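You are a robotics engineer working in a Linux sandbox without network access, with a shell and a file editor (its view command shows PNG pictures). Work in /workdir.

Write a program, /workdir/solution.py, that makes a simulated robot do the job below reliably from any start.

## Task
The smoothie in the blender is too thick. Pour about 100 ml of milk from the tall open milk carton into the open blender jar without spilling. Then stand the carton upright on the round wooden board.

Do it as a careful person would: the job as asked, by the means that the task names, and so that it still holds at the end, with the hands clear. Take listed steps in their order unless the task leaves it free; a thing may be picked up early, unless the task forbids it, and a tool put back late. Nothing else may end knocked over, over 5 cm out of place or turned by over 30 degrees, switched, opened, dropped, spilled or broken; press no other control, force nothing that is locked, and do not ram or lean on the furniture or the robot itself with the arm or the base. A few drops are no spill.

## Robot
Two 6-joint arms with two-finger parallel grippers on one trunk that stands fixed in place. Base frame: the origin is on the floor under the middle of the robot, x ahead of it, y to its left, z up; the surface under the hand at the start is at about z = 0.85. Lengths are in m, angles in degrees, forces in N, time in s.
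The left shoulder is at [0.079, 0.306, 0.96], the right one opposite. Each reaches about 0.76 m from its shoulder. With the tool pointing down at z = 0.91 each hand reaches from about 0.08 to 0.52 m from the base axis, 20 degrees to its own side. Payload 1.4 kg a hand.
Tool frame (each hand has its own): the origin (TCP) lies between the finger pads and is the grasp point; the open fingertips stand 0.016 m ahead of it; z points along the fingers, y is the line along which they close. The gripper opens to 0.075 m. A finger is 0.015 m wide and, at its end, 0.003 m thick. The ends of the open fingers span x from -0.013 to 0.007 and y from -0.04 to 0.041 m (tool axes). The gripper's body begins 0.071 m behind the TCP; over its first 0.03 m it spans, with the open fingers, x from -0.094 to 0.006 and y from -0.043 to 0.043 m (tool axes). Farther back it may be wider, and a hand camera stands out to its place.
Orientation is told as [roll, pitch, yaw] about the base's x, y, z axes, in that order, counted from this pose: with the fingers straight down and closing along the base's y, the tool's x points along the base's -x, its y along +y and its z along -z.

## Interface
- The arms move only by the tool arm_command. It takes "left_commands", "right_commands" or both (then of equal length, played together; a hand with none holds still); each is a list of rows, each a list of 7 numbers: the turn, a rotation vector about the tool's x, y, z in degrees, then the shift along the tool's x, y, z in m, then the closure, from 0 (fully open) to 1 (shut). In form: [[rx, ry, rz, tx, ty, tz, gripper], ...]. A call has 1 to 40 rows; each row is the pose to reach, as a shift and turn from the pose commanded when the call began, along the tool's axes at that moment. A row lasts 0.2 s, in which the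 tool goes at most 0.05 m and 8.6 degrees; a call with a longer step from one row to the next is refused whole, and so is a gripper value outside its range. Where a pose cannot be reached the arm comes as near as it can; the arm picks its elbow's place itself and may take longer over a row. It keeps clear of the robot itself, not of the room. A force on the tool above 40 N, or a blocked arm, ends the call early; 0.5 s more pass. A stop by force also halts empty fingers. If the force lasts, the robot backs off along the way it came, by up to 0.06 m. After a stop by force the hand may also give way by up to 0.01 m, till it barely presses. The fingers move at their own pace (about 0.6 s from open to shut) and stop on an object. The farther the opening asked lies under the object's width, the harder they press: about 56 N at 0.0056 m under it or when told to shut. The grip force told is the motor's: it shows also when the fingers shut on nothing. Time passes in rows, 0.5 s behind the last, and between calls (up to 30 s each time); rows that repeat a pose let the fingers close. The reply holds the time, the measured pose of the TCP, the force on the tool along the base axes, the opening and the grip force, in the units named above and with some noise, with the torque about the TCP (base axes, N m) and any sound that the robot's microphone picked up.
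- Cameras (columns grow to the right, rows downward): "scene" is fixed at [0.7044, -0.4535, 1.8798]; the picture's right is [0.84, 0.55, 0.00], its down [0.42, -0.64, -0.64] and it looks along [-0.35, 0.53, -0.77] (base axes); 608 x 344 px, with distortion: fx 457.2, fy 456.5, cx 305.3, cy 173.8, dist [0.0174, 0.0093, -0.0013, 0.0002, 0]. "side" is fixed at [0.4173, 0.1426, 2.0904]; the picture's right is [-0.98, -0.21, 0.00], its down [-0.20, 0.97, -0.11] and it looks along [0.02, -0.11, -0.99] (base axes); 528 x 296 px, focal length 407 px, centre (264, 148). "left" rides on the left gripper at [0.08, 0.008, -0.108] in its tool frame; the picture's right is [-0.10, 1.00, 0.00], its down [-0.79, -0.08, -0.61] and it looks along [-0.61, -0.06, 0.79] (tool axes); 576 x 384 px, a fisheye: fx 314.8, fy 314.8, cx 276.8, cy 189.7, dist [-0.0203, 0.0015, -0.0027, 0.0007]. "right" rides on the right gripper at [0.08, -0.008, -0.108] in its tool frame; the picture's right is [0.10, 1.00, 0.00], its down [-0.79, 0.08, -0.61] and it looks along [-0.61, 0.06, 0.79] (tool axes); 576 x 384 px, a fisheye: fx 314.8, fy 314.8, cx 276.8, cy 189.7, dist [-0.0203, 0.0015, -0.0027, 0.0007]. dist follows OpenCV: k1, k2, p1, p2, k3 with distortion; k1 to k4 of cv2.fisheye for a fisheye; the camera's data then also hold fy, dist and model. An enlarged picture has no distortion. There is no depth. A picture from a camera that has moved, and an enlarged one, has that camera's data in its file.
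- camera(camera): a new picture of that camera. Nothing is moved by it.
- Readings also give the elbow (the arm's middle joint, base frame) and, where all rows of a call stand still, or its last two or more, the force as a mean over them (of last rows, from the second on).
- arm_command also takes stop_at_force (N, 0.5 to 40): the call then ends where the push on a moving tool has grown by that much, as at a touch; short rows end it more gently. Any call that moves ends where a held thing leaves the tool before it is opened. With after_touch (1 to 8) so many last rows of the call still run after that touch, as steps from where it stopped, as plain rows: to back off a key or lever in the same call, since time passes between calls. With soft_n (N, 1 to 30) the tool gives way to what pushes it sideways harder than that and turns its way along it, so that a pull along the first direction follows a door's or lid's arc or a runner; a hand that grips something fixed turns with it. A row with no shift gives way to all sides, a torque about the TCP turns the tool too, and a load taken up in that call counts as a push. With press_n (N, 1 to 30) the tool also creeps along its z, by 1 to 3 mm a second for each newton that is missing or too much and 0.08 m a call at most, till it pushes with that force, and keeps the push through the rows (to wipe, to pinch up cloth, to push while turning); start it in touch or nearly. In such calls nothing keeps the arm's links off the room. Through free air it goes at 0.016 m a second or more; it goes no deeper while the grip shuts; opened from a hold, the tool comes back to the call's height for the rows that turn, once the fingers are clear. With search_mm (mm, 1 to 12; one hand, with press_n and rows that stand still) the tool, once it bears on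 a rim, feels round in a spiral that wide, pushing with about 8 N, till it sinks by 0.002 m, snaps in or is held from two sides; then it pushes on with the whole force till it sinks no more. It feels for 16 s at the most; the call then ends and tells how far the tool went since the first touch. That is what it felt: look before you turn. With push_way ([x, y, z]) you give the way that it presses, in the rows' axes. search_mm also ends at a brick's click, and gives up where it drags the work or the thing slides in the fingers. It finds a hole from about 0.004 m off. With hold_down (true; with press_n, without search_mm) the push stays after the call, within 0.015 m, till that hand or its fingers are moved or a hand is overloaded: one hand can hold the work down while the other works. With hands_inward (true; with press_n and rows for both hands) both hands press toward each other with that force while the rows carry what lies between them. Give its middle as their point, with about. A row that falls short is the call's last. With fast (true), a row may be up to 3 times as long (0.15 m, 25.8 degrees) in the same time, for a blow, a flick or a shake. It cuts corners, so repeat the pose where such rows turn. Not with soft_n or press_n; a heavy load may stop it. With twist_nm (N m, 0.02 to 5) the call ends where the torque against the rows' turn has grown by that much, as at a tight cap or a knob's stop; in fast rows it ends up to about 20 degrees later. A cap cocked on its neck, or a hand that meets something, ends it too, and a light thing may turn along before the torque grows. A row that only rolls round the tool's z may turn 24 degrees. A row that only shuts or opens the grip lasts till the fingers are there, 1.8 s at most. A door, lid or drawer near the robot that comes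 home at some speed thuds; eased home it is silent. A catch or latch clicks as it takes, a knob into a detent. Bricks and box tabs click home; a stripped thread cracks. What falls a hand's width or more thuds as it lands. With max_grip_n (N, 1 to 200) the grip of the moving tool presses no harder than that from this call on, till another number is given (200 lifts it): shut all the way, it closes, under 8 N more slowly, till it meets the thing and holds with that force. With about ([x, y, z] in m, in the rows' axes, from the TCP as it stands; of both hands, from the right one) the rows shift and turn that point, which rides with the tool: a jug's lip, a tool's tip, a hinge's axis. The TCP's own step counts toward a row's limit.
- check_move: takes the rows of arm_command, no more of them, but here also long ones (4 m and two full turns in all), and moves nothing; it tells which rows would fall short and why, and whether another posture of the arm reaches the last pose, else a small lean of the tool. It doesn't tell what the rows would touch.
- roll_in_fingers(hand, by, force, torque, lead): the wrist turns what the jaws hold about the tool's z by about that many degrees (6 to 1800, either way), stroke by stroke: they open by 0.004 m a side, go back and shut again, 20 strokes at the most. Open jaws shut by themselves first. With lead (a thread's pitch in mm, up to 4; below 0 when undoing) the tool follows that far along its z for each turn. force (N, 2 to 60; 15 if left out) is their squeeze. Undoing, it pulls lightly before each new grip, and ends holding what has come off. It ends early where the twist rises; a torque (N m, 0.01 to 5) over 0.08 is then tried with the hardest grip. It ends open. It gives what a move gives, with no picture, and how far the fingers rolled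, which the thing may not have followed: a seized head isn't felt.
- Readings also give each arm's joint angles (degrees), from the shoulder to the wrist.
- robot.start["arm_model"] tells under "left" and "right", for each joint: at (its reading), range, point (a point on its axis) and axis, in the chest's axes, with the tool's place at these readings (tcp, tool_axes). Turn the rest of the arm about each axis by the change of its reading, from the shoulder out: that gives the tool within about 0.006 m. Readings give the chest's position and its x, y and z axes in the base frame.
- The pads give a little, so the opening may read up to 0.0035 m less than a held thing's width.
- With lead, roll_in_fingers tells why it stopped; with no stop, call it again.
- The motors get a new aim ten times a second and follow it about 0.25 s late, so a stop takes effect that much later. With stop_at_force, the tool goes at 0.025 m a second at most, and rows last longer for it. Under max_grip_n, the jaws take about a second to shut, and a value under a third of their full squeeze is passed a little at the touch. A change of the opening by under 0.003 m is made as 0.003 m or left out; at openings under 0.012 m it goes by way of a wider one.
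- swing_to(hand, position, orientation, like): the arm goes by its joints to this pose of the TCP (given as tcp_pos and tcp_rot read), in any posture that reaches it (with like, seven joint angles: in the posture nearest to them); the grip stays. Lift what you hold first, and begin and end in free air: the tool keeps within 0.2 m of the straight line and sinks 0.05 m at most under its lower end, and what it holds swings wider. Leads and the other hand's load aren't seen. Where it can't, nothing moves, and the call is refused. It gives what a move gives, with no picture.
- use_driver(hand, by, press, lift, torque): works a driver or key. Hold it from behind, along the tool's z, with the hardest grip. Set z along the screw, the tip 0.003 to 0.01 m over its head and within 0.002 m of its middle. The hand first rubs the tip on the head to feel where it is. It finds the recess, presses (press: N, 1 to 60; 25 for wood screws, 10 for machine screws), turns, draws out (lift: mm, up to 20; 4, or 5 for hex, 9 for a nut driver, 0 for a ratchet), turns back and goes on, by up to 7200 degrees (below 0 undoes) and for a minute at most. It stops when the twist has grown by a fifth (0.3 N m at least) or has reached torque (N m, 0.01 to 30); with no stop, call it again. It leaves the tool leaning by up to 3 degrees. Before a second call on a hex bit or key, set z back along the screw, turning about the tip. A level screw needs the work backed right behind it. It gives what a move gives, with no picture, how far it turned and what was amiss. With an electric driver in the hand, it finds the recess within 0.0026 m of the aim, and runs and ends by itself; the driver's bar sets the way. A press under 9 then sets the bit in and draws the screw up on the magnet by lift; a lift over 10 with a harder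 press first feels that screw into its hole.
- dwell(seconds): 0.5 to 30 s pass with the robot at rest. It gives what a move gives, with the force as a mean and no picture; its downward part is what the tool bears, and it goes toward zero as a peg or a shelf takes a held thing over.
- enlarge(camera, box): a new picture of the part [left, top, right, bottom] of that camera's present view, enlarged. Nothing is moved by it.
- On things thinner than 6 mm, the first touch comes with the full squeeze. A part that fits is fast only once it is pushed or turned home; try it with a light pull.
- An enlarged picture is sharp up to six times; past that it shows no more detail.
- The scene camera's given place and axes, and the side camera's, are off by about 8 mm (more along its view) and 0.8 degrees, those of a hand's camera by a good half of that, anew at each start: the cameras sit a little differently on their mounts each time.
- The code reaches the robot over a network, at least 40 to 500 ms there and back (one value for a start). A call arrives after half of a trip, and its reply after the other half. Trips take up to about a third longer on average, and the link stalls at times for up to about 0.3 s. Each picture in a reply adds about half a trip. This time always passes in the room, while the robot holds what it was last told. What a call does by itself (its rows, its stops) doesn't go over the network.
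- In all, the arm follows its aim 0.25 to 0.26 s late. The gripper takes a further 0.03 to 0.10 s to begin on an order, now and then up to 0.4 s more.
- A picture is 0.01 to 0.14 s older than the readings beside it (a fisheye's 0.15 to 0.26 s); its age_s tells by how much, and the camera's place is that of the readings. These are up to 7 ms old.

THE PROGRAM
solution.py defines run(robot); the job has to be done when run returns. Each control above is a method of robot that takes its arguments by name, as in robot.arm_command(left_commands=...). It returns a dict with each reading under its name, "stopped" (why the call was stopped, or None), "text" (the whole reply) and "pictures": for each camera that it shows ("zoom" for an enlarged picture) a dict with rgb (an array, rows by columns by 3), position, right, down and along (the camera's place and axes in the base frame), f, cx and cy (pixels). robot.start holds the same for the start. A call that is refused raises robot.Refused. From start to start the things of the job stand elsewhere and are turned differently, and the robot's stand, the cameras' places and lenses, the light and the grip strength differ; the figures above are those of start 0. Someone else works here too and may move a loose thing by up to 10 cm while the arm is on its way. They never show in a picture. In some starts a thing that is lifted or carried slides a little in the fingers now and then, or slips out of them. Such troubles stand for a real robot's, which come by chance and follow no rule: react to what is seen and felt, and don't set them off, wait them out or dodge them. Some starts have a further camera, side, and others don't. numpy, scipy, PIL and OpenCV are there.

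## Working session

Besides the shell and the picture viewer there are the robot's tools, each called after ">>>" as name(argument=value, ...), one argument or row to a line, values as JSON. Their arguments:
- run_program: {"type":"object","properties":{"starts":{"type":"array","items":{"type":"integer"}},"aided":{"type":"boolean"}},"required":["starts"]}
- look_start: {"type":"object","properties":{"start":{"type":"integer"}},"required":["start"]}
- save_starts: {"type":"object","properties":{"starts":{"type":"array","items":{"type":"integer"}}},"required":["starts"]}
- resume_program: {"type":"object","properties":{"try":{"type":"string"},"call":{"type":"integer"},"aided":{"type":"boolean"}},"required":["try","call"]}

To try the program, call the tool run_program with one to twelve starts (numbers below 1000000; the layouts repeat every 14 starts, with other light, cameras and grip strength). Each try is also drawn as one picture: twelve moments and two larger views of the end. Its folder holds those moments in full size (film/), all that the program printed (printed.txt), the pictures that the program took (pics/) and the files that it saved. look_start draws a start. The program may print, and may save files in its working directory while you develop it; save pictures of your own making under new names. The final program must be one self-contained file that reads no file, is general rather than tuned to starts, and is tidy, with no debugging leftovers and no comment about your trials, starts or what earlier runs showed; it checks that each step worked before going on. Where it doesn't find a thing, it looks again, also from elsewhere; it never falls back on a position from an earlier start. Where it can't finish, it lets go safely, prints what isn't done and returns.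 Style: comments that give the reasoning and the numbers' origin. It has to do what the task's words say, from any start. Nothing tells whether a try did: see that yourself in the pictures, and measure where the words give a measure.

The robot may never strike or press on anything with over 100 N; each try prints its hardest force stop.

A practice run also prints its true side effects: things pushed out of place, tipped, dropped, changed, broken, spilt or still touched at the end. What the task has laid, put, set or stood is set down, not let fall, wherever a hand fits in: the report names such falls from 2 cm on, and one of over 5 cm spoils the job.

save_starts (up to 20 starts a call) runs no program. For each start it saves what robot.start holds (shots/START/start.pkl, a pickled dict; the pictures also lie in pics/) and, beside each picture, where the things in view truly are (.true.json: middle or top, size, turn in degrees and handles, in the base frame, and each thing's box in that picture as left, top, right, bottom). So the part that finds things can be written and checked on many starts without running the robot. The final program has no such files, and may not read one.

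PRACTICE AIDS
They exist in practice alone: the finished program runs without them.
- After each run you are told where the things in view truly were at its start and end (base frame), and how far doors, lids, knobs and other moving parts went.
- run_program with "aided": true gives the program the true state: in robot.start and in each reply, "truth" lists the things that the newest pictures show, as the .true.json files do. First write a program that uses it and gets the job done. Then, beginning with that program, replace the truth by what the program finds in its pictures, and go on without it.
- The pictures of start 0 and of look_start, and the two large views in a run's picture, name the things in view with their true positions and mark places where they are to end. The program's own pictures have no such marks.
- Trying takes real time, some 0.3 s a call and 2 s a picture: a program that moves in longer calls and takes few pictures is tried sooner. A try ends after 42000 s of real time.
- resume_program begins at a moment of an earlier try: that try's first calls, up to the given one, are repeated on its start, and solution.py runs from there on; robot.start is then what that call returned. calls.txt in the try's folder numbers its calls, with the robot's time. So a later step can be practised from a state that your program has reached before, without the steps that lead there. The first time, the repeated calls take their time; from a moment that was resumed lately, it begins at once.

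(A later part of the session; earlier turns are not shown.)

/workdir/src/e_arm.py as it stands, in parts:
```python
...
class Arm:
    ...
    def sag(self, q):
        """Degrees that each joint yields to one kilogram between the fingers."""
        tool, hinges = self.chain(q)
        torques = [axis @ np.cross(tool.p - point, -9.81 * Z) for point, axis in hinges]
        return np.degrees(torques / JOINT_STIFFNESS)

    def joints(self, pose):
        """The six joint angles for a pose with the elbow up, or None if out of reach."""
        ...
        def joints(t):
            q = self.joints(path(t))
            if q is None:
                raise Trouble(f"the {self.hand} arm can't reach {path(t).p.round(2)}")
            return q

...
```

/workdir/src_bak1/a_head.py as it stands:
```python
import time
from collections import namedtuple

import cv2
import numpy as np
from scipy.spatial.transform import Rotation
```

>>> run_program(
  starts=[36,25,6,24,5],
  aided=true,
)

```text
start 36: the program ran to its end; ended at 3 s after 1 calls; force stops 0; side effects: none; picture: runs/020_start36/film.png
truly, at the start (base frame, m): milk carton middle [0.424, -0.218, 0.966], turned -112.0 degrees; blender jar middle [0.687, -0.08, 1.068], turned -90.0 degrees; round wooden board middle [0.432, 0.184, 0.865], turned 178.0 degrees; blender speed dial middle [0.617, -0.129, 0.89], turned to 0.0 degrees (shut 0.0, open 100.0); blender base middle [0.688, -0.081, 0.919], turned -90.0 degrees; tall glass middle [0.64, 0.33, 0.918], turned -90.0 degrees; top drawer middle [0.558, 0.5, 0.728], slid to 0.0 (shut 0.0, open 0.475); plastic milk jug middle [0.661, 0.205, 0.925], turned 120.0 degrees; blender cord middle [0.698, -0.632, 0.863]; microwave door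 middle [0.851, -0.481, 0.984], turned to 0.0 degrees (shut 0.0, open 100.0); lid middle [0.87, -0.12, 0.855], turned -90.0 degrees; spoon middle [0.67, 0.43, 0.859], turned 4.0 degrees; second drawer middle [0.558, 0.5, 0.596], slid to 0.0 (shut 0.0, open 0.475); right cupboard door middle [0.359, -0.399, 0.481], turned to 0.0 degrees (shut 0.0, open 108.0)
truly, at the end (base frame, m): milk carton middle [0.424, -0.218, 0.966], turned -112.0 degrees; blender jar middle [0.687, -0.08, 1.068], turned -90.0 degrees; round wooden board middle [0.432, 0.184, 0.865], turned 178.0 degrees; blender speed dial middle [0.617, -0.129, 0.89], turned to 0.0 degrees (shut 0.0, open 100.0); blender base middle [0.688, -0.081, 0.919], turned -90.0 degrees; tall glass middle [0.64, 0.33, 0.918], turned -90.0 degrees; top drawer middle [0.558, 0.5, 0.728], slid to 0.0 (shut 0.0, open 0.475); microwave door middle [0.851, -0.481, 0.984], turned to 0.0 degrees (shut 0.0, open 100.0); blender cord middle [0.698, -0.632, 0.863]; plastic milk jug middle [0.661, 0.205, 0.925], turned 120.0 degrees; spoon middle [0.67, 0.43, 0.859], turned 4.0 degrees; second drawer middle [0.558, 0.5, 0.596], slid to 0.0 (shut 0.0, open 0.475); lid middle [0.87, -0.12, 0.855], turned -90.0 degrees
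truly, parts that move: blender speed dial turns from 0 (shut) to 100 (open) degrees: 0 at the start, 0 to 0 on the way, 0 at the end; top drawer slides from 0 (shut) to 475 (open) mm: 0 at the start, 0 to 0 on the way, 0 at the end; microwave door turns from 0 (shut) to 100 (open) degrees: 0 at the start, 0 to 0 on the way, 0 at the end; second drawer slides from 0 (shut) to 475 (open) mm: 0 at the start, 0 to 0 on the way, 0 at the end; right cupboard door turns from 0 (shut) to 108 (open) degrees: 0 at the start, 0 to 0 on the way, 0 at the end

start 25: the program ran to its end; ended at 2 s after 1 calls; force stops 0; side effects: none; picture: runs/020_start25/film.png
truly, at the start (base frame, m): milk carton middle [0.423, -0.085, 0.966], turned -175.0 degrees; blender jar middle [0.637, -0.03, 1.068], turned -90.0 degrees; round wooden board middle [0.37, 0.132, 0.865], turned -180.0 degrees; tall glass middle [0.59, 0.38, 0.918], turned -90.0 degrees; plastic milk jug middle [0.611, 0.255, 0.925], turned 120.0 degrees; blender speed dial middle [0.567, -0.079, 0.89], turned to 0.0 degrees (shut 0.0, open 100.0); spoon middle [0.62, 0.48, 0.859], turned 4.0 degrees; tall glass middle [0.71, 0.35, 0.918], turned -90.0 degrees; top drawer middle [0.508, 0.55, 0.728], slid to 0.0 (shut 0.0, open 0.475); blender base middle [0.638, -0.031, 0.919], turned -90.0 degrees; blender cord middle [0.648, -0.582, 0.863]; tall glass middle [0.78, 0.255, 0.918], turned -90.0 degrees; second drawer middle [0.508, 0.55, 0.596], slid to 0.0 (shut 0.0, open 0.475); right cupboard door middle [0.309, -0.349, 0.481], turned to 0.0 degrees (shut 0.0, open 108.0); kitchen scale tare button middle [0.577, 0.681, 0.869], slid to -0.0 (shut 0.0, open 0.002); microwave door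 middle [0.801, -0.431, 0.984], turned to 0.0 degrees (shut 0.0, open 100.0)
truly, at the end (base frame, m): milk carton middle [0.423, -0.085, 0.966], turned -175.0 degrees; blender jar middle [0.637, -0.03, 1.068], turned -90.0 degrees; round wooden board middle [0.37, 0.132, 0.865], turned -180.0 degrees; tall glass middle [0.59, 0.38, 0.918], turned -90.0 degrees; plastic milk jug middle [0.611, 0.255, 0.925], turned 120.0 degrees; blender speed dial middle [0.567, -0.079, 0.89], turned to 0.0 degrees (shut 0.0, open 100.0); spoon middle [0.62, 0.48, 0.859], turned 4.0 degrees; tall glass middle [0.71, 0.35, 0.918], turned -90.0 degrees; top drawer middle [0.508, 0.55, 0.728], slid to 0.0 (shut 0.0, open 0.475); blender base middle [0.638, -0.031, 0.919], turned -90.0 degrees; tall glass middle [0.78, 0.255, 0.918], turned -90.0 degrees; second drawer middle [0.508, 0.55, 0.596], slid to 0.0 (shut 0.0, open 0.475); blender cord middle [0.648, -0.582, 0.863]; kitchen scale tare button middle [0.577, 0.681, 0.869], slid to -0.0 (shut 0.0, open 0.002); microwave door middle [0.801, -0.431, 0.984], turned to 0.0 degrees (shut 0.0, open 100.0)
truly, parts that move: blender speed dial turns from 0 (shut) to 100 (open) degrees: 0 at the start, 0 to 0 on the way, 0 at the end; top drawer slides from 0 (shut) to 475 (open) mm: 0 at the start, 0 to 0 on the way, 0 at the end; second drawer slides from 0 (shut) to 475 (open) mm: 0 at the start, 0 to 0 on the way, 0 at the end; right cupboard door turns from 0 (shut) to 108 (open) degrees: 0 at the start, 0 to 0 on the way, 0 at the end; kitchen scale tare button slides from 0 (shut) to 2 (open) mm: -0 at the start, -0 to -0 on the way, -0 at the end; microwave door turns from 0 (shut) to 100 (open) degrees: 0 at the start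, 0 to 0 on the way, 0 at the end

start 6: the program ran to its end; ended at 3 s after 1 calls; force stops 0; side effects: none; picture: runs/020_start6/film.png
truly, at the start (base frame, m): milk carton middle [0.505, -0.264, 0.966], turned -113.0 degrees; blender jar middle [0.637, 0.02, 1.068], turned -90.0 degrees; round wooden board middle [0.41, 0.2, 0.865], turned -90.0 degrees; tall glass middle [0.59, 0.43, 0.918], turned -90.0 degrees; plastic milk jug middle [0.611, 0.305, 0.925], turned 120.0 degrees; top drawer middle [0.508, 0.6, 0.728], slid to 0.0 (shut 0.0, open 0.475); spoon middle [0.62, 0.53, 0.859], turned 4.0 degrees; tall glass middle [0.71, 0.4, 0.918], turned -90.0 degrees; second drawer middle [0.508, 0.6, 0.596], slid to 0.0 (shut 0.0, open 0.475); blender speed dial middle [0.567, -0.029, 0.89], turned to 0.0 degrees (shut 0.0, open 100.0); kitchen scale tare button middle [0.577, 0.731, 0.869], slid to -0.0 (shut 0.0, open 0.002); right cupboard door middle [0.309, -0.299, 0.481], turned to 0.0 degrees (shut 0.0, open 108.0); tall glass middle [0.78, 0.305, 0.918], turned -90.0 degrees; blender cord middle [0.648, -0.532, 0.863]; frozen banana chunk middle [0.785, 0.584, 0.865], turned -15.0 degrees; frozen banana chunk middle [0.804, 0.549, 0.868], turned -140.0 degrees
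truly, at the end (base frame, m): milk carton middle [0.505, -0.264, 0.966], turned -113.0 degrees; blender jar middle [0.637, 0.02, 1.068], turned -90.0 degrees; round wooden board middle [0.41, 0.2, 0.865], turned -90.0 degrees; tall glass middle [0.59, 0.43, 0.918], turned -90.0 degrees; plastic milk jug middle [0.611, 0.305, 0.925], turned 120.0 degrees; top drawer middle [0.508, 0.6, 0.728], slid to 0.0 (shut 0.0, open 0.475); spoon middle [0.62, 0.53, 0.859], turned 4.0 degrees; tall glass middle [0.71, 0.4, 0.918], turned -90.0 degrees; kitchen scale tare button middle [0.577, 0.731, 0.869], slid to -0.0 (shut 0.0, open 0.002); blender cord middle [0.648, -0.532, 0.863]; tall glass middle [0.78, 0.305, 0.918], turned -90.0 degrees; frozen banana chunk middle [0.785, 0.584, 0.865], turned -15.0 degrees; frozen banana chunk middle [0.804, 0.549, 0.868], turned -140.0 degrees
truly, parts that move: top drawer slides from 0 (shut) to 475 (open) mm: 0 at the start, 0 to 0 on the way, 0 at the end; second drawer slides from 0 (shut) to 475 (open) mm: 0 at the start, 0 to 0 on the way, 0 at the end; blender speed dial turns from 0 (shut) to 100 (open) degrees: 0 at the start, 0 to 0 on the way, 0 at the end; kitchen scale tare button slides from 0 (shut) to 2 (open) mm: -0 at the start, -0 to -0 on the way, -0 at the end; right cupboard door turns from 0 (shut) to 108 (open) degrees: 0 at the start, 0 to 0 on the way, 0 at the end

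start 24: the program ran to its end; ended at 3 s after 1 calls; force stops 0; side effects: none; picture: runs/020_start24/film.png
truly, at the start (base frame, m): milk carton middle [0.496, -0.085, 0.966], turned 83.0 degrees; blender jar middle [0.637, -0.03, 1.068], turned -90.0 degrees; round wooden board middle [0.382, 0.195, 0.865], turned 92.0 degrees; tall glass middle [0.59, 0.38, 0.918], turned -90.0 degrees; top drawer middle [0.508, 0.55, 0.728], slid to 0.0 (shut 0.0, open 0.475); blender speed dial middle [0.567, -0.079, 0.89], turned to 0.0 degrees (shut 0.0, open 100.0); spoon middle [0.62, 0.48, 0.859], turned 4.0 degrees; plastic milk jug middle [0.611, 0.255, 0.925], turned 120.0 degrees; tall glass middle [0.71, 0.35, 0.918], turned -90.0 degrees; kitchen scale tare button middle [0.577, 0.681, 0.869], slid to -0.0 (shut 0.0, open 0.002); second drawer middle [0.508, 0.55, 0.596], slid to 0.0 (shut 0.0, open 0.475); blender base middle [0.638, -0.031, 0.919], turned -90.0 degrees; blender cord middle [0.648, -0.582, 0.863]; right cupboard door middle [0.309, -0.349, 0.481], turned to 0.0 degrees (shut 0.0, open 108.0); frozen banana chunk middle [0.785, 0.534, 0.865], turned -15.0 degrees; tall glass middle [0.78, 0.255, 0.918], turned -90.0 degrees
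truly, at the end (base frame, m): milk carton middle [0.496, -0.085, 0.966], turned 83.0 degrees; blender jar middle [0.637, -0.03, 1.068], turned -90.0 degrees; round wooden board middle [0.382, 0.195, 0.865], turned 92.0 degrees; tall glass middle [0.59, 0.38, 0.918], turned -90.0 degrees; top drawer middle [0.508, 0.55, 0.728], slid to 0.0 (shut 0.0, open 0.475); spoon middle [0.62, 0.48, 0.859], turned 4.0 degrees; plastic milk jug middle [0.611, 0.255, 0.925], turned 120.0 degrees; blender speed dial middle [0.567, -0.079, 0.89], turned to 0.0 degrees (shut 0.0, open 100.0); tall glass middle [0.71, 0.35, 0.918], turned -90.0 degrees; kitchen scale tare button middle [0.577, 0.681, 0.869], slid to -0.0 (shut 0.0, open 0.002); second drawer middle [0.508, 0.55, 0.596], slid to 0.0 (shut 0.0, open 0.475); blender base middle [0.638, -0.031, 0.919], turned -90.0 degrees; blender cord middle [0.648, -0.582, 0.863]; microwave door middle [0.801, -0.431, 0.984], turned to 0.0 degrees (shut 0.0, open 100.0); frozen banana chunk middle [0.785, 0.534, 0.865], turned -15.0 degrees; tall glass middle [0.78, 0.255, 0.918], turned -90.0 degrees
truly, parts that move: top drawer slides from 0 (shut) to 475 (open) mm: 0 at the start, 0 to 0 on the way, 0 at the end; blender speed dial turns from 0 (shut) to 100 (open) degrees: 0 at the start, 0 to 0 on the way, 0 at the end; kitchen scale tare button slides from 0 (shut) to 2 (open) mm: -0 at the start, -0 to -0 on the way, -0 at the end; second drawer slides from 0 (shut) to 475 (open) mm: 0 at the start, 0 to 0 on the way, 0 at the end; right cupboard door turns from 0 (shut) to 108 (open) degrees: 0 at the start, 0 to 0 on the way, 0 at the end; microwave door turns from 0 (shut) to 100 (open) degrees: 0 at the start, 0 to 0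 on the way, 0 at the end

start 5: the program ran to its end; ended at 2 s after 1 calls; force stops 0; side effects: none; picture: runs/020_start5/film.png
truly, at the start (base frame, m): milk carton middle [0.481, -0.135, 0.966], turned -130.0 degrees; blender jar middle [0.637, -0.03, 1.068], turned -90.0 degrees; round wooden board middle [0.41, 0.15, 0.865], turned -90.0 degrees; blender speed dial middle [0.567, -0.079, 0.89], turned to 0.0 degrees (shut 0.0, open 100.0); tall glass middle [0.59, 0.38, 0.918], turned -90.0 degrees; plastic milk jug middle [0.611, 0.255, 0.925], turned 120.0 degrees; top drawer middle [0.508, 0.55, 0.728], slid to 0.0 (shut 0.0, open 0.475); blender base middle [0.638, -0.031, 0.919], turned -90.0 degrees; blender cord middle [0.648, -0.582, 0.863]; spoon middle [0.62, 0.48, 0.859], turned 4.0 degrees; tall glass middle [0.71, 0.35, 0.918], turned -90.0 degrees; right cupboard door middle [0.309, -0.349, 0.481], turned to 0.0 degrees (shut 0.0, open 108.0); second drawer middle [0.508, 0.55, 0.596], slid to 0.0 (shut 0.0, open 0.475); microwave door middle [0.801, -0.431, 0.984], turned to 0.0 degrees (shut 0.0, open 100.0)
truly, at the end (base frame, m): milk carton middle [0.481, -0.135, 0.966], turned -130.0 degrees; blender jar middle [0.637, -0.03, 1.068], turned -90.0 degrees; round wooden board middle [0.41, 0.15, 0.865], turned -90.0 degrees; tall glass middle [0.59, 0.38, 0.918], turned -90.0 degrees; blender speed dial middle [0.567, -0.079, 0.89], turned to 0.0 degrees (shut 0.0, open 100.0); plastic milk jug middle [0.611, 0.255, 0.925], turned 120.0 degrees; top drawer middle [0.508, 0.55, 0.728], slid to 0.0 (shut 0.0, open 0.475); blender base middle [0.638, -0.031, 0.919], turned -90.0 degrees; spoon middle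 [0.62, 0.48, 0.859], turned 4.0 degrees; blender cord middle [0.648, -0.582, 0.863]; tall glass middle [0.71, 0.35, 0.918], turned -90.0 degrees; microwave door middle [0.801, -0.431, 0.984], turned to 0.0 degrees (shut 0.0, open 100.0); second drawer middle [0.508, 0.55, 0.596], slid to 0.0 (shut 0.0, open 0.475)
truly, parts that move: blender speed dial turns from 0 (shut) to 100 (open) degrees: 0 at the start, 0 to 0 on the way, 0 at the end; top drawer slides from 0 (shut) to 475 (open) mm: 0 at the start, 0 to 0 on the way, 0 at the end; right cupboard door turns from 0 (shut) to 108 (open) degrees: 0 at the start, 0 to 0 on the way, 0 at the end; second drawer slides from 0 (shut) to 475 (open) mm: 0 at the start, 0 to 0 on the way, 0 at the end; microwave door turns from 0 (shut) to 100 (open) degrees: 0 at the start, 0 to 0 on the way, 0 at the end
```

```bash
cd /workdir && grep -A12 CRASH runs/020_start5/printed.txt | head -40; cat dbg.py; cat dry.py; wc -l src/*
```

```text
CRASH Traceback (most recent call last):
  File "solution.py", line 1230, in run
    try:_run(robot)
        ~~~~^^^^^^^
  File "solution.py", line 1163, in run
    job.attempt(job.prepare)
    ~~~~~~~~~~~^^^^^^^^^^^^^
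  File "solution.py", line 1154, in attempt
    step()
    ~~~~^^
  File "solution.py", line 816, in prepare
    self.rise(arm, carton)
    ~~~~~~~~~^^^^^^^^^^^^^


# ==== development hooks
import pickle,sys,traceback
np.set_printoptions(precision=3,suppress=True,linewidth=170)
REC=[];GA=[];NOW=[0];TRUE={}
_fit=fit
def fit(shape,view,guess,*a,**k):
    f=_fit(shape,view,guess,*a,**k)
    tag=sys._getframe(1).f_code.co_name
    if tag=='candidates':return f
    d=guess.inv()@f.pose
    print('FIT',len(REC),tag,'e%.2f c%.2f'%(f.edge,f.colour),(d.p*1e3).round(1),turn_of(d.R).round(1))
    im=view.rgb.astype(np.uint8).copy();im[view.clear==0]//=2
    eye=f.pose.inv()@view.pose.p
    seen=(((eye-shape.points)*shape.faces).sum(2)>=0).any(0)
    for u,v in view.pixels(f.pose@shape.points[seen]):
        if abs(u)+abs(v)<1e4: cv2.circle(im,(int(u*16),int(v*16)),12,(255,0,0),-1,cv2.LINE_AA,4)
    cv2.imwrite('d%03d_%s.jpg'%(len(REC),tag),im[...,::-1]);REC.append(tag)
    return f
_cand=candidates
def candidates(thing,view,*a):
    r=_cand(thing,view,*a);print('CAND',thing.name,view.size,' | '.join('%s e%.2f c%.2f'%(f.pose.p[:2],f.edge,f.colour) for f in r));return r
_take=Arm.take
def take(self,r):
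    _take(self,r);NOW[0]=r['time_s']
    for t in r.get('truth') or []:TRUE[t['name']]=t
    if hasattr(self,'aim'):
        c=TRUE.get('milk carton');j=self.joints(self.aim)
        print('      t',r['time_s'],self.hand,self.read.p,'q',self.q,'F',r[self.hand+'_contact_force'],'w',self.width,r.get('stopped') or '',*[(k,r[k]) for k in r if 'sound' in k or 'hear' in k],*(('TRUE',c['centre'],c['tilt']) if c else ()))
Arm.take=take
_fo=Arm.follow
def fo(self,*a,**k):
    _fo(self,*a,**k)
    if self.hand=='right':print('      t LAG',int(k.get('firmly',0)),'%.2f %.0f'%(self.load,self.aim.gap(self.read)[0]*1e3),'err',((self.read.p-self.goal.p)*1e3).round(),(self.q-self.joints(self.goal))[1:4].round(1),'est',(self.q-self.sag(self.q,*self.wrench)-self.joints(self.aim)).round(1))
Arm.follow=fo
def traced(cls,name):
    f=getattr(cls,name)
    def g(self,*a,**k):
        if cls is Job:print('>',name,*[round(x,1) for x in a if isinstance(x,(int,float))])
        r=f(self,*a,**k)
        if cls is not Job:print('=',name,r if r is None else np.round(r,4),'t',NOW[0])
        elif name=='pick_up':print('= wrist',self.wrist_error)
        elif name in('check_hold','check_slide'):print('= held',self.held.inv().p*1e3,turn_of(self.held.inv().R@tool_axes(0,GRASP_PITCH).T))
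        return r
    setattr(cls,name,g)
for n in 'survey carry pick_up check_hold pour tip line_up let_flow leave_jar place_on_board set_down let_go check_end check_slide cut_off recover'.split():traced(Job,n)
traced(Gauge,'volume');traced(Gauge,'spout_miss');traced(Arm,'weigh')
_gl=Gauge.look
def gl(self):
    try:_gl(self)
    finally:
        v=self.view;GA.append(dict(t=NOW[0],p=v.pose.p,R=v.pose.R,f=v.f,c=v.centre,png=cv2.imencode('.png',v.rgb.astype(np.uint8))[1],jp=self.jar.p,jR=self.jar.R))
Gauge.look=gl
_run=run
def run(robot):
    try:_run(robot)
    except Exception:print('CRASH',traceback.format_exc())
    pickle.dump(GA,open('rec.pkl','wb'))
    print('\n'*2500)
def dose(self,keep):print('DRY keep',keep)
Job.dose=dose
    8 src/a_head.py
   55 src/b_geom.py
  202 src/c_view.py
  130 src/d_things.py
  228 src/e_arm.py
   93 src/f_gauge.py
  457 src/g_job.py
 1173 total
```

```bash
cd /workdir && python3 - <<'E'
s=open('dbg.py').read()
s=s.replace(",'est',(self.q-self.sag(self.q,*self.wrench)-self.joints(self.aim)).round(1))",")")
open('dbg.py','w').write(s)
E
grep -n wrench dbg.py src/*; cat src/a_head.py src/b_geom.py src/c_view.py src/d_things.py
```

```text
import time
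from collections import namedtuple

import cv2
import numpy as np
from scipy.ndimage import median_filter
from scipy.spatial.transform import Rotation

# ---------------------------------------------------------------- geometry

X, Y, Z = np.eye(3)


def rot(axis, degrees):
    return cv2.Rodrigues(unit(axis) * np.radians(degrees))[0]


def unit(v):
    v = np.asarray(v, float)
    return v / (np.linalg.norm(v, axis=-1, keepdims=True) + 1e-12)


def turn_of(R):
    """Rotation vector in degrees."""
    return Rotation.from_matrix(R).as_rotvec(degrees=True)


def bearing(v):
    return np.degrees(np.arctan2(v[1], v[0]))


def toward(degrees):
    """Level unit vector with that bearing."""
    return rot(Z, degrees) @ X


class Pose:
    """A rigid transform; a @ b chains two, or maps the points b."""

    def __init__(self, p=(0, 0, 0), R=np.eye(3)):
        self.p, self.R = np.array(p, float), np.array(R, float)

    def __matmul__(self, other):
        if isinstance(other, Pose):
            return Pose(self @ other.p, self.R @ other.R)
        return np.asarray(other, float) @ self.R.T + self.p

    def inv(self):
        return Pose(-self.R.T @ self.p, self.R.T)

    def shifted(self, by):
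        return Pose(self.p + by, self.R)

    def blend(self, other, t):
        turn = Rotation.from_rotvec(t * turn_of(other.R @ self.R.T), degrees=True)
        return Pose(self.p + t * (other.p - self.p), turn.as_matrix() @ self.R)

    def gap(self, other):
        """Distance and angle to another pose."""
        return (np.linalg.norm(other.p - self.p),
                np.linalg.norm(turn_of(other.R @ self.R.T)))


# ---------------------------------------------------------------- pictures

class View:
    """One picture with its camera, and the maps that shapes are matched against."""

    def __init__(self, picture):
        self.rgb = np.asarray(picture["rgb"]).astype(np.float32)
        self.size = np.array(self.rgb.shape[1::-1])
        axes = np.array([picture["right"], picture["down"], picture["along"]], float).T
        self.pose = Pose(picture["position"], Rotation.from_matrix(axes).as_matrix())
        self.f = np.array([picture["f"], picture.get("fy", picture["f"])], np.float32)
        self.centre = np.array([picture["cx"], picture["cy"]], np.float32)
        self.fisheye = picture.get("model") == "fisheye"
        self.dist = np.array(picture.get("dist", np.zeros(5)), np.float32)
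        self.clear = np.ones(self.rgb.shape[:2], np.float32)    # 0 where the gripper is
        self.maps = {}

    def pixels(self, points):
        return self.project(self.pose.inv() @ points)

    def project(self, d):
        """Pixels of points given in the camera's own axes."""
        x, y, z = d[..., 0], d[..., 1], d[..., 2]
        if self.fisheye:
            k1, k2, k3, k4 = self.dist
            r = np.sqrt(x * x + y * y) + 1e-9
            angle = np.arctan2(r, z)
            s = np.minimum(angle * angle, 2.5)
            gain = angle * (1 + s * (k1 + s * (k2 + s * (k3 + s * k4)))) / r
            x, y = x * gain, y * gain
        else:
            z = np.maximum(z, 1e-2)
            x, y = x / z, y / z
            if self.dist.any():
                k1, k2, p1, p2, k3 = self.dist
                s = np.minimum(x * x + y * y, 2.5)
                gain = 1 + s * (k1 + s * (k2 + s * k3))
                x, y = (x * gain + 2 * p1 * x * y + p2 * (s + 2 * x * x),
                        y * gain + 2 * p2 * x * y + p1 * (s + 2 * y * y))
        return np.stack([x * self.f[0] + self.centre[0], y * self.f[1] + self.centre[1]], -1)

    def scale(self, point):
        """Pixels per metre at a point."""
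        return self.f[0] / np.linalg.norm(point - self.pose.p)

    def edges(self, blur):
        """Edge strength times (cos, sin) of twice the gradient's angle.

        Against an outline's normal this gives +1 for an edge along the outline, -1
        across it and 0 in clutter. The strength saturates, so that a faint but
        unbroken outline beats a few stark lines of the tablecloth or the tiles."""
        key = ("edges", blur)
        if key not in self.maps:
            if blur:
                self.maps[key] = cv2.GaussianBlur(self.edges(0), (0, 0), blur)
            else:
                smooth = cv2.GaussianBlur(np.sqrt(self.rgb) * 16, (0, 0), 1.0)
                gx, gy = (cv2.Sobel(smooth, cv2.CV_32F, i, 1 - i) / 8 for i in (1, 0))
                xx, yy, xy = (gx * gx).mean(2), (gy * gy).mean(2), (gx * gy).mean(2)
                strength = np.sqrt(xx + yy) + 1e-6
                gain = self.clear / (strength * (strength + 4.0))
                self.maps[key] = np.dstack([(xx - yy) * gain, 2 * xy * gain])
        return self.maps[key]

    def colour(self, name, blur=0):
        """How much each pixel has that colour, from 0 to 1."""
        key = (name, blur)
        if key not in self.maps:
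            if blur:
                self.maps[key] = cv2.GaussianBlur(self.colour(name), (0, 0), blur)
            else:
                r, g, b = np.moveaxis(self.balanced(), 2, 0)
                self.maps[key] = (np.clip(COLOURS[name](r, g, b), 0, 1) * self.clear
                                  ).astype(np.float32)
        return self.maps[key]

    def balanced(self):
        """Log colours without the camera's cast; a kitchen is mostly white or grey."""
        if "log" not in self.maps:
            log = np.log(cv2.GaussianBlur(self.rgb, (0, 0), 0.7) + 12)
            flat = log[::4, ::4].reshape(-1, 3)
            tint = flat - flat.mean(1, keepdims=True)
            pale = np.ptp(tint, axis=1) <= max(0.3, np.median(np.ptp(tint, axis=1)))
            self.maps["log"] = log - np.median(tint[pale], axis=0)
        return self.maps["log"]


# Ramps on differences of log colours, which shade and exposure leave alone. Each is
# 1 on the thing itself and 0 on the paler colours of the tablecloth and the tiles.
COLOURS = {
    "green": lambda r, g, b: np.minimum(g - r - 0.15, g - b - 0.05) / 0.2,
    "blue": lambda r, g, b: np.minimum(b - g - 0.10, g - r + 0.25) / 0.15,
    "wood": lambda r, g, b: np.minimum(r - g - 0.15, g - b - 0.15) / 0.15,
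    "black": lambda r, g, b: (np.percentile(g, 75) - g - 0.3) / 1.2,
}


def sample(image, pixels):
    """Bilinear values at an array of pixels (rows by columns by 2); 0 outside."""
    return cv2.remap(image, np.ascontiguousarray(pixels, np.float32), None, cv2.INTER_LINEAR)


class Shape:
    """What a thing looks like: outline points and coloured points, in its own frame."""

    def __init__(self):
        self.points, self.tangents = np.zeros((2, 0, 3), np.float32)
        self.faces = np.zeros((2, 0, 3), np.float32)
        self.patches = []

    def line(self, a, b, count, faces=((0, 0, 0), (0, 0, 0))):
        """An edge, seen where one of the two faces that meet in it is (or always)."""
        a, b = np.array(a, float), np.array(b, float)
        steps = (np.arange(count)[:, None] + 0.5) / count
        self.points = np.vstack([self.points, a + steps * (b - a)]).astype(np.float32)
        self.tangents = np.vstack([self.tangents, [unit(b - a)] * count]).astype(np.float32)
        more = np.repeat(np.array(faces, np.float32)[:, None], count, 1)
        self.faces = np.concatenate([self.faces, more], 1)

    def patch(self, colour, points, weights, normals=(0, 0, 0)):
        """Points that have a colour (weight above 0) or lack it (below 0)."""
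        points = np.array(points, np.float32)
        self.patches.append((colour, points, np.broadcast_to(np.float32(weights), len(points)),
                             np.broadcast_to(np.float32(normals), points.shape)))

    def match(self, view, p, R, blur, fair=False):
        """Edge and colour scores of many poses (p, R) at once.

        With fair, what lies outside the picture or behind the gripper doesn't count."""
        R = (view.pose.R.T @ R).astype(np.float32)
        p = ((p - view.pose.p) @ view.pose.R).astype(np.float32)
        eye = -np.einsum("nji,nj->ni", R, p)

        def pixels(points):
            return view.project(points @ R.transpose(0, 2, 1) + p[:, None])

        def facing(points, normals):
            return eye @ normals.T >= (points * normals).sum(1)

        seen = facing(self.points, self.faces[0]) | facing(self.points, self.faces[1])
        used = seen.any(0)
        at = pixels(self.points[used])
        along = pixels(self.points[used] + 1e-3 * self.tangents[used]) - at
        u, v = along[..., 0], along[..., 1]
        field = sample(view.edges(blur), at)
        agree = (field[..., 0] * (v * v - u * u) - 2 * field[..., 1] * u * v) / (u * u + v * v + 1e-9)
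        # Foreshortened edges count by their length in the picture.
        weight = seen[:, used] * np.sqrt(u * u + v * v)
        if fair:
            weight = weight * (sample(view.clear, at) + 0.05)
        edge = (agree * weight).sum(1) / (weight.sum(1) + 1e-9)
        colour = np.zeros(len(p))
        for name, points, weights, normals in self.patches:
            seen = facing(points, normals)
            used = seen.any(0)
            if used.any():
                values = sample(view.colour(name, blur), pixels(points[used]))
                for sign in (1, -1):
                    w = seen[:, used] * np.maximum(sign * weights[used], 0)
                    colour += sign * (values * w).sum(1) / (w.sum(1) + 1e-9)
        return edge, colour


Fit = namedtuple("Fit", "pose edge colour")


def fit(shape, view, guess, shift, turn, colour_weight=0.3, draws=4000):
    """The pose near guess that best explains the picture, by differential evolution.

    shift (m) and turn (degrees) tell how far off the guess may be along and about
    its own axes. The maps are sharpened as the population closes in."""
    rng = np.random.default_rng(0)
    spread = np.r_[np.broadcast_to(shift, 3), np.radians(np.broadcast_to(turn, 3))]

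    def poses(x):
        x = x * spread
        return guess @ x[:, :3], guess.R @ Rotation.from_rotvec(x[:, 3:]).as_matrix()

    def merit(x, blur):
        edge, colour = shape.match(view, *poses(x), blur)
        # Blurring thins an edge out; the last term settles what the picture leaves open.
        return edge * (1 + blur / 2) + colour_weight * colour - 0.003 * (x * x).sum(1)

    reach = np.max(shift) * view.scale(guess.p)
    blurs = [b for b in (8, 4, 2) if b < reach / 5] + [1, 0]
    crowd = rng.normal(size=(draws, 6))
    for blur in blurs:
        score = merit(crowd, blur)
        keep = np.argsort(-score)[:120 if blur > 1 else 60]
        crowd, score, n = crowd[keep], score[keep], len(keep)
        for _ in range(12 if blur else 40):
            leaders = crowd[np.argsort(-score)[rng.integers(n // 5, size=n)]]
            trial = crowd + 0.6 * (crowd[rng.permutation(n)] - crowd[rng.permutation(n)])
            trial += rng.uniform(0, 0.8, (n, 1)) * (leaders - crowd)
            new = merit(trial, blur)
            better = new > score
            crowd[better], score[better] = trial[better], new[better]
    p, R = poses(crowd[[np.argmax(score)]])
    edge, colour = shape.match(view, p, R, 0, fair=True)
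    return Fit(Pose(p[0], R[0]), float(edge[0]), float(colour[0]))


# ---------------------------------------------------------------- the things

# Sizes in metres, measured on enlarged pictures. Each thing's frame has z up.
TABLE = 0.85
CARTON_HALF = 0.0325        # half the width of its square body
CARTON_TOP = 0.111          # from its middle (its frame) to its green top, and to its foot
SPOUT = np.array([0, 0, 0.122])     # the mouth, in the middle of the top
RIM_RADIUS = 0.070          # the jar's frame lies in the middle of its blue rim's top
RIM_HEIGHT = 0.312          # over the table, with the jar on its base
BOARD_RADIUS = 0.1235       # the board's frame lies in the middle of its top
BOARD_HEIGHT = 0.030


def ring(radius, z, count, start=0.0, span=360.0):
    angles = np.radians(start + span * (np.arange(count) + 0.5) / count)
    return np.c_[radius * np.cos(angles), radius * np.sin(angles), np.full(count, z)]


def add_arc(shape, radius, z, count, start=0.0, span=360.0):
    for point in ring(radius, z, count, start, span):
        step = 1e-2 * np.cross(Z, point)
        shape.line(point - step, point + step, 1)


def finger_shape():
    """The open fingers' outline as the hand's own camera sees it, in the tool frame."""
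    corners = np.array([[5.1, 53.6, -28.9], [5.1, 46.8, -13.3], [5.1, 41.5, 16.3],
                        [7.5, 37.5, 12.5], [-3.7, 37.5, 11.7], [-18.1, 37.5, -3.9],
                        [-36.8, 37.5, -33.1]]) / 1000
    shape = Shape()
    for side in (corners, corners * [1, -1, 1]):
        for a, b, count in zip(side, side[1:], (6, 12, 4, 8, 8, 12)):
            shape.line(a, b, count)
    return shape


def carton_shape():
    """A white square prism, green on top and along the top of each side."""
    w, h = CARTON_HALF, CARTON_TOP
    shape = Shape()
    spots = [(point, 1, Z) for point in ring(0.026, h, 12)]
    spots += [(point, -0.5, Z) for point in ring(0.0115, SPOUT[2] - 0.002, 6)]
    for normal in (X, Y, -X, -Y):
        side = np.cross(Z, normal)
        a, b = w * (normal + side), w * (normal - side)
        # The upright edges stop 2 cm short of the top, where the carton is folded in.
        shape.line(a - h * Z, a + (h - 0.02) * Z, 28, (normal, side))
        shape.line(a + h * Z, b + h * Z, 10, (normal, Z))
        shape.line(a - h * Z, b - h * Z, 10, (normal, -Z))
        spots += [(w * normal + k * side + (h - 0.003) * Z, 1, normal) for k in (-0.015, 0, 0.015)]
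        spots += [(w * normal + k * side + z * Z, -1, normal)
                  for k in (-0.028, 0.028) for z in (0, 0.06, 0.085)]
    shape.patch("green", *zip(*spots))
    return shape


def top_shape():
    """The carton's upper end alone: the spout, its flange and the bevelled green top."""
    w, h = 0.0305, CARTON_TOP
    shape = Shape()
    add_arc(shape, 0.011, SPOUT[2], 16)
    add_arc(shape, 0.0155, h + 0.002, 16)
    spots = [(point, -1) for point in ring(0.011, h + 0.003, 8)]
    for normal in (X, Y, -X, -Y):
        side = np.cross(Z, normal)
        shape.line(w * (normal + side) + h * Z, w * (normal - side) + h * Z, 16)
        corner = CARTON_HALF * (normal + side)
        shape.line(corner + 0.04 * Z, corner + (h - 0.02) * Z, 8, (normal, side))
        spots += [(out * normal + k * side + h * Z, weight) for out, k, weight in (
            (0.021, 0, 1), (0.029, -0.024, 1), (0.029, 0.024, 1), (0.04, -0.03, -1), (0.04, 0.03, -1))]
    shape.patch("green", *zip(*spots))
    return shape


def jar_shape(eye):
    """The jar as seen from eye (in its frame): rim, glass walls and the black collar."""
    shape = Shape()
    front = bearing(eye)
    add_arc(shape, RIM_RADIUS, 0, 32)
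    for radius, z in ((RIM_RADIUS, -0.0075), (0.047, -0.160), (0.054, -0.171), (0.055, -0.193)):
        add_arc(shape, radius, z, 14, front - 80, 160)
    for side in (toward(front + 85), toward(front - 85)):
        shape.line(0.055 * side - 0.173 * Z, 0.055 * side - 0.191 * Z, 4)
    band = ring(0.0685, -0.0035, 32)
    beside = [ring(RIM_RADIUS + 0.008, 0.02, 16), ring(0.06, -0.03, 16)]
    shape.patch("blue", np.vstack([band, *beside]), [1] * 32 + [-1] * 32)
    return shape


def board_shape(eye):
    """A wooden disc with a rounded edge, as seen from eye (in its frame)."""
    shape = Shape()
    front = bearing(eye)
    add_arc(shape, BOARD_RADIUS - 0.002, -0.002, 24, front + 90, 180)
    add_arc(shape, BOARD_RADIUS - 0.002, -0.018, 24, front - 90, 180)
    inside = [ring(BOARD_RADIUS - 0.01, 0, 24), ring(0.06, 0, 8)]
    beside = [ring(BOARD_RADIUS + 0.012, 0.003, 12, front + 90, 180),
              ring(BOARD_RADIUS + 0.012, -0.025, 12, front - 90, 180)]
    shape.patch("wood", np.vstack(inside + beside), [1] * 32 + [-1] * 24)
    return shape


FINGERS, CARTON, TOP = finger_shape(), carton_shape(), top_shape()

Thing = namedtuple("Thing", "name shape height yaws least_edge least_colour")
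THE_CARTON = Thing("carton", lambda eye: CARTON, TABLE + CARTON_TOP, (0, 30, 60), 0.15, 0.48)
THE_JAR = Thing("jar", jar_shape, TABLE + RIM_HEIGHT, (0,), 0.35, 0.38)
THE_BOARD = Thing("board", board_shape, TABLE + BOARD_HEIGHT, (0,), 0.28, 0.42)


def candidates(thing, view, count=3):
    """The likeliest places of a standing thing, out of all that the arms can reach."""
    grid = np.mgrid[0.26:0.85:0.008, -0.5:0.55:0.008].reshape(2, -1).T
    grid = np.c_[grid, np.full(len(grid), thing.height)]
    shape = thing.shape(view.pose.p - grid.mean(0))
    scores = []
    for yaw in thing.yaws:
        edge, colour = shape.match(view, grid, np.tile(rot(Z, yaw), (len(grid), 1, 1)), 1)
        scores.append(edge + colour)
    best, yaws = np.max(scores, 0), np.take(thing.yaws, np.argmax(scores, 0))
    found = []
    for _ in range(count):
        i = np.argmax(best)
        best[np.linalg.norm(grid - grid[i], axis=1) < 0.04] = -np.inf
        guess = Pose(grid[i], rot(Z, yaws[i]))
        found.append(fit(thing.shape(view.pose.p - guess.p), view, guess, 0.008,
                         (0.7, 0.7, 20 if len(thing.yaws) > 1 else 0), 0.6, 1000))
    return sorted(found, key=lambda f: -(f.edge + f.colour))
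```

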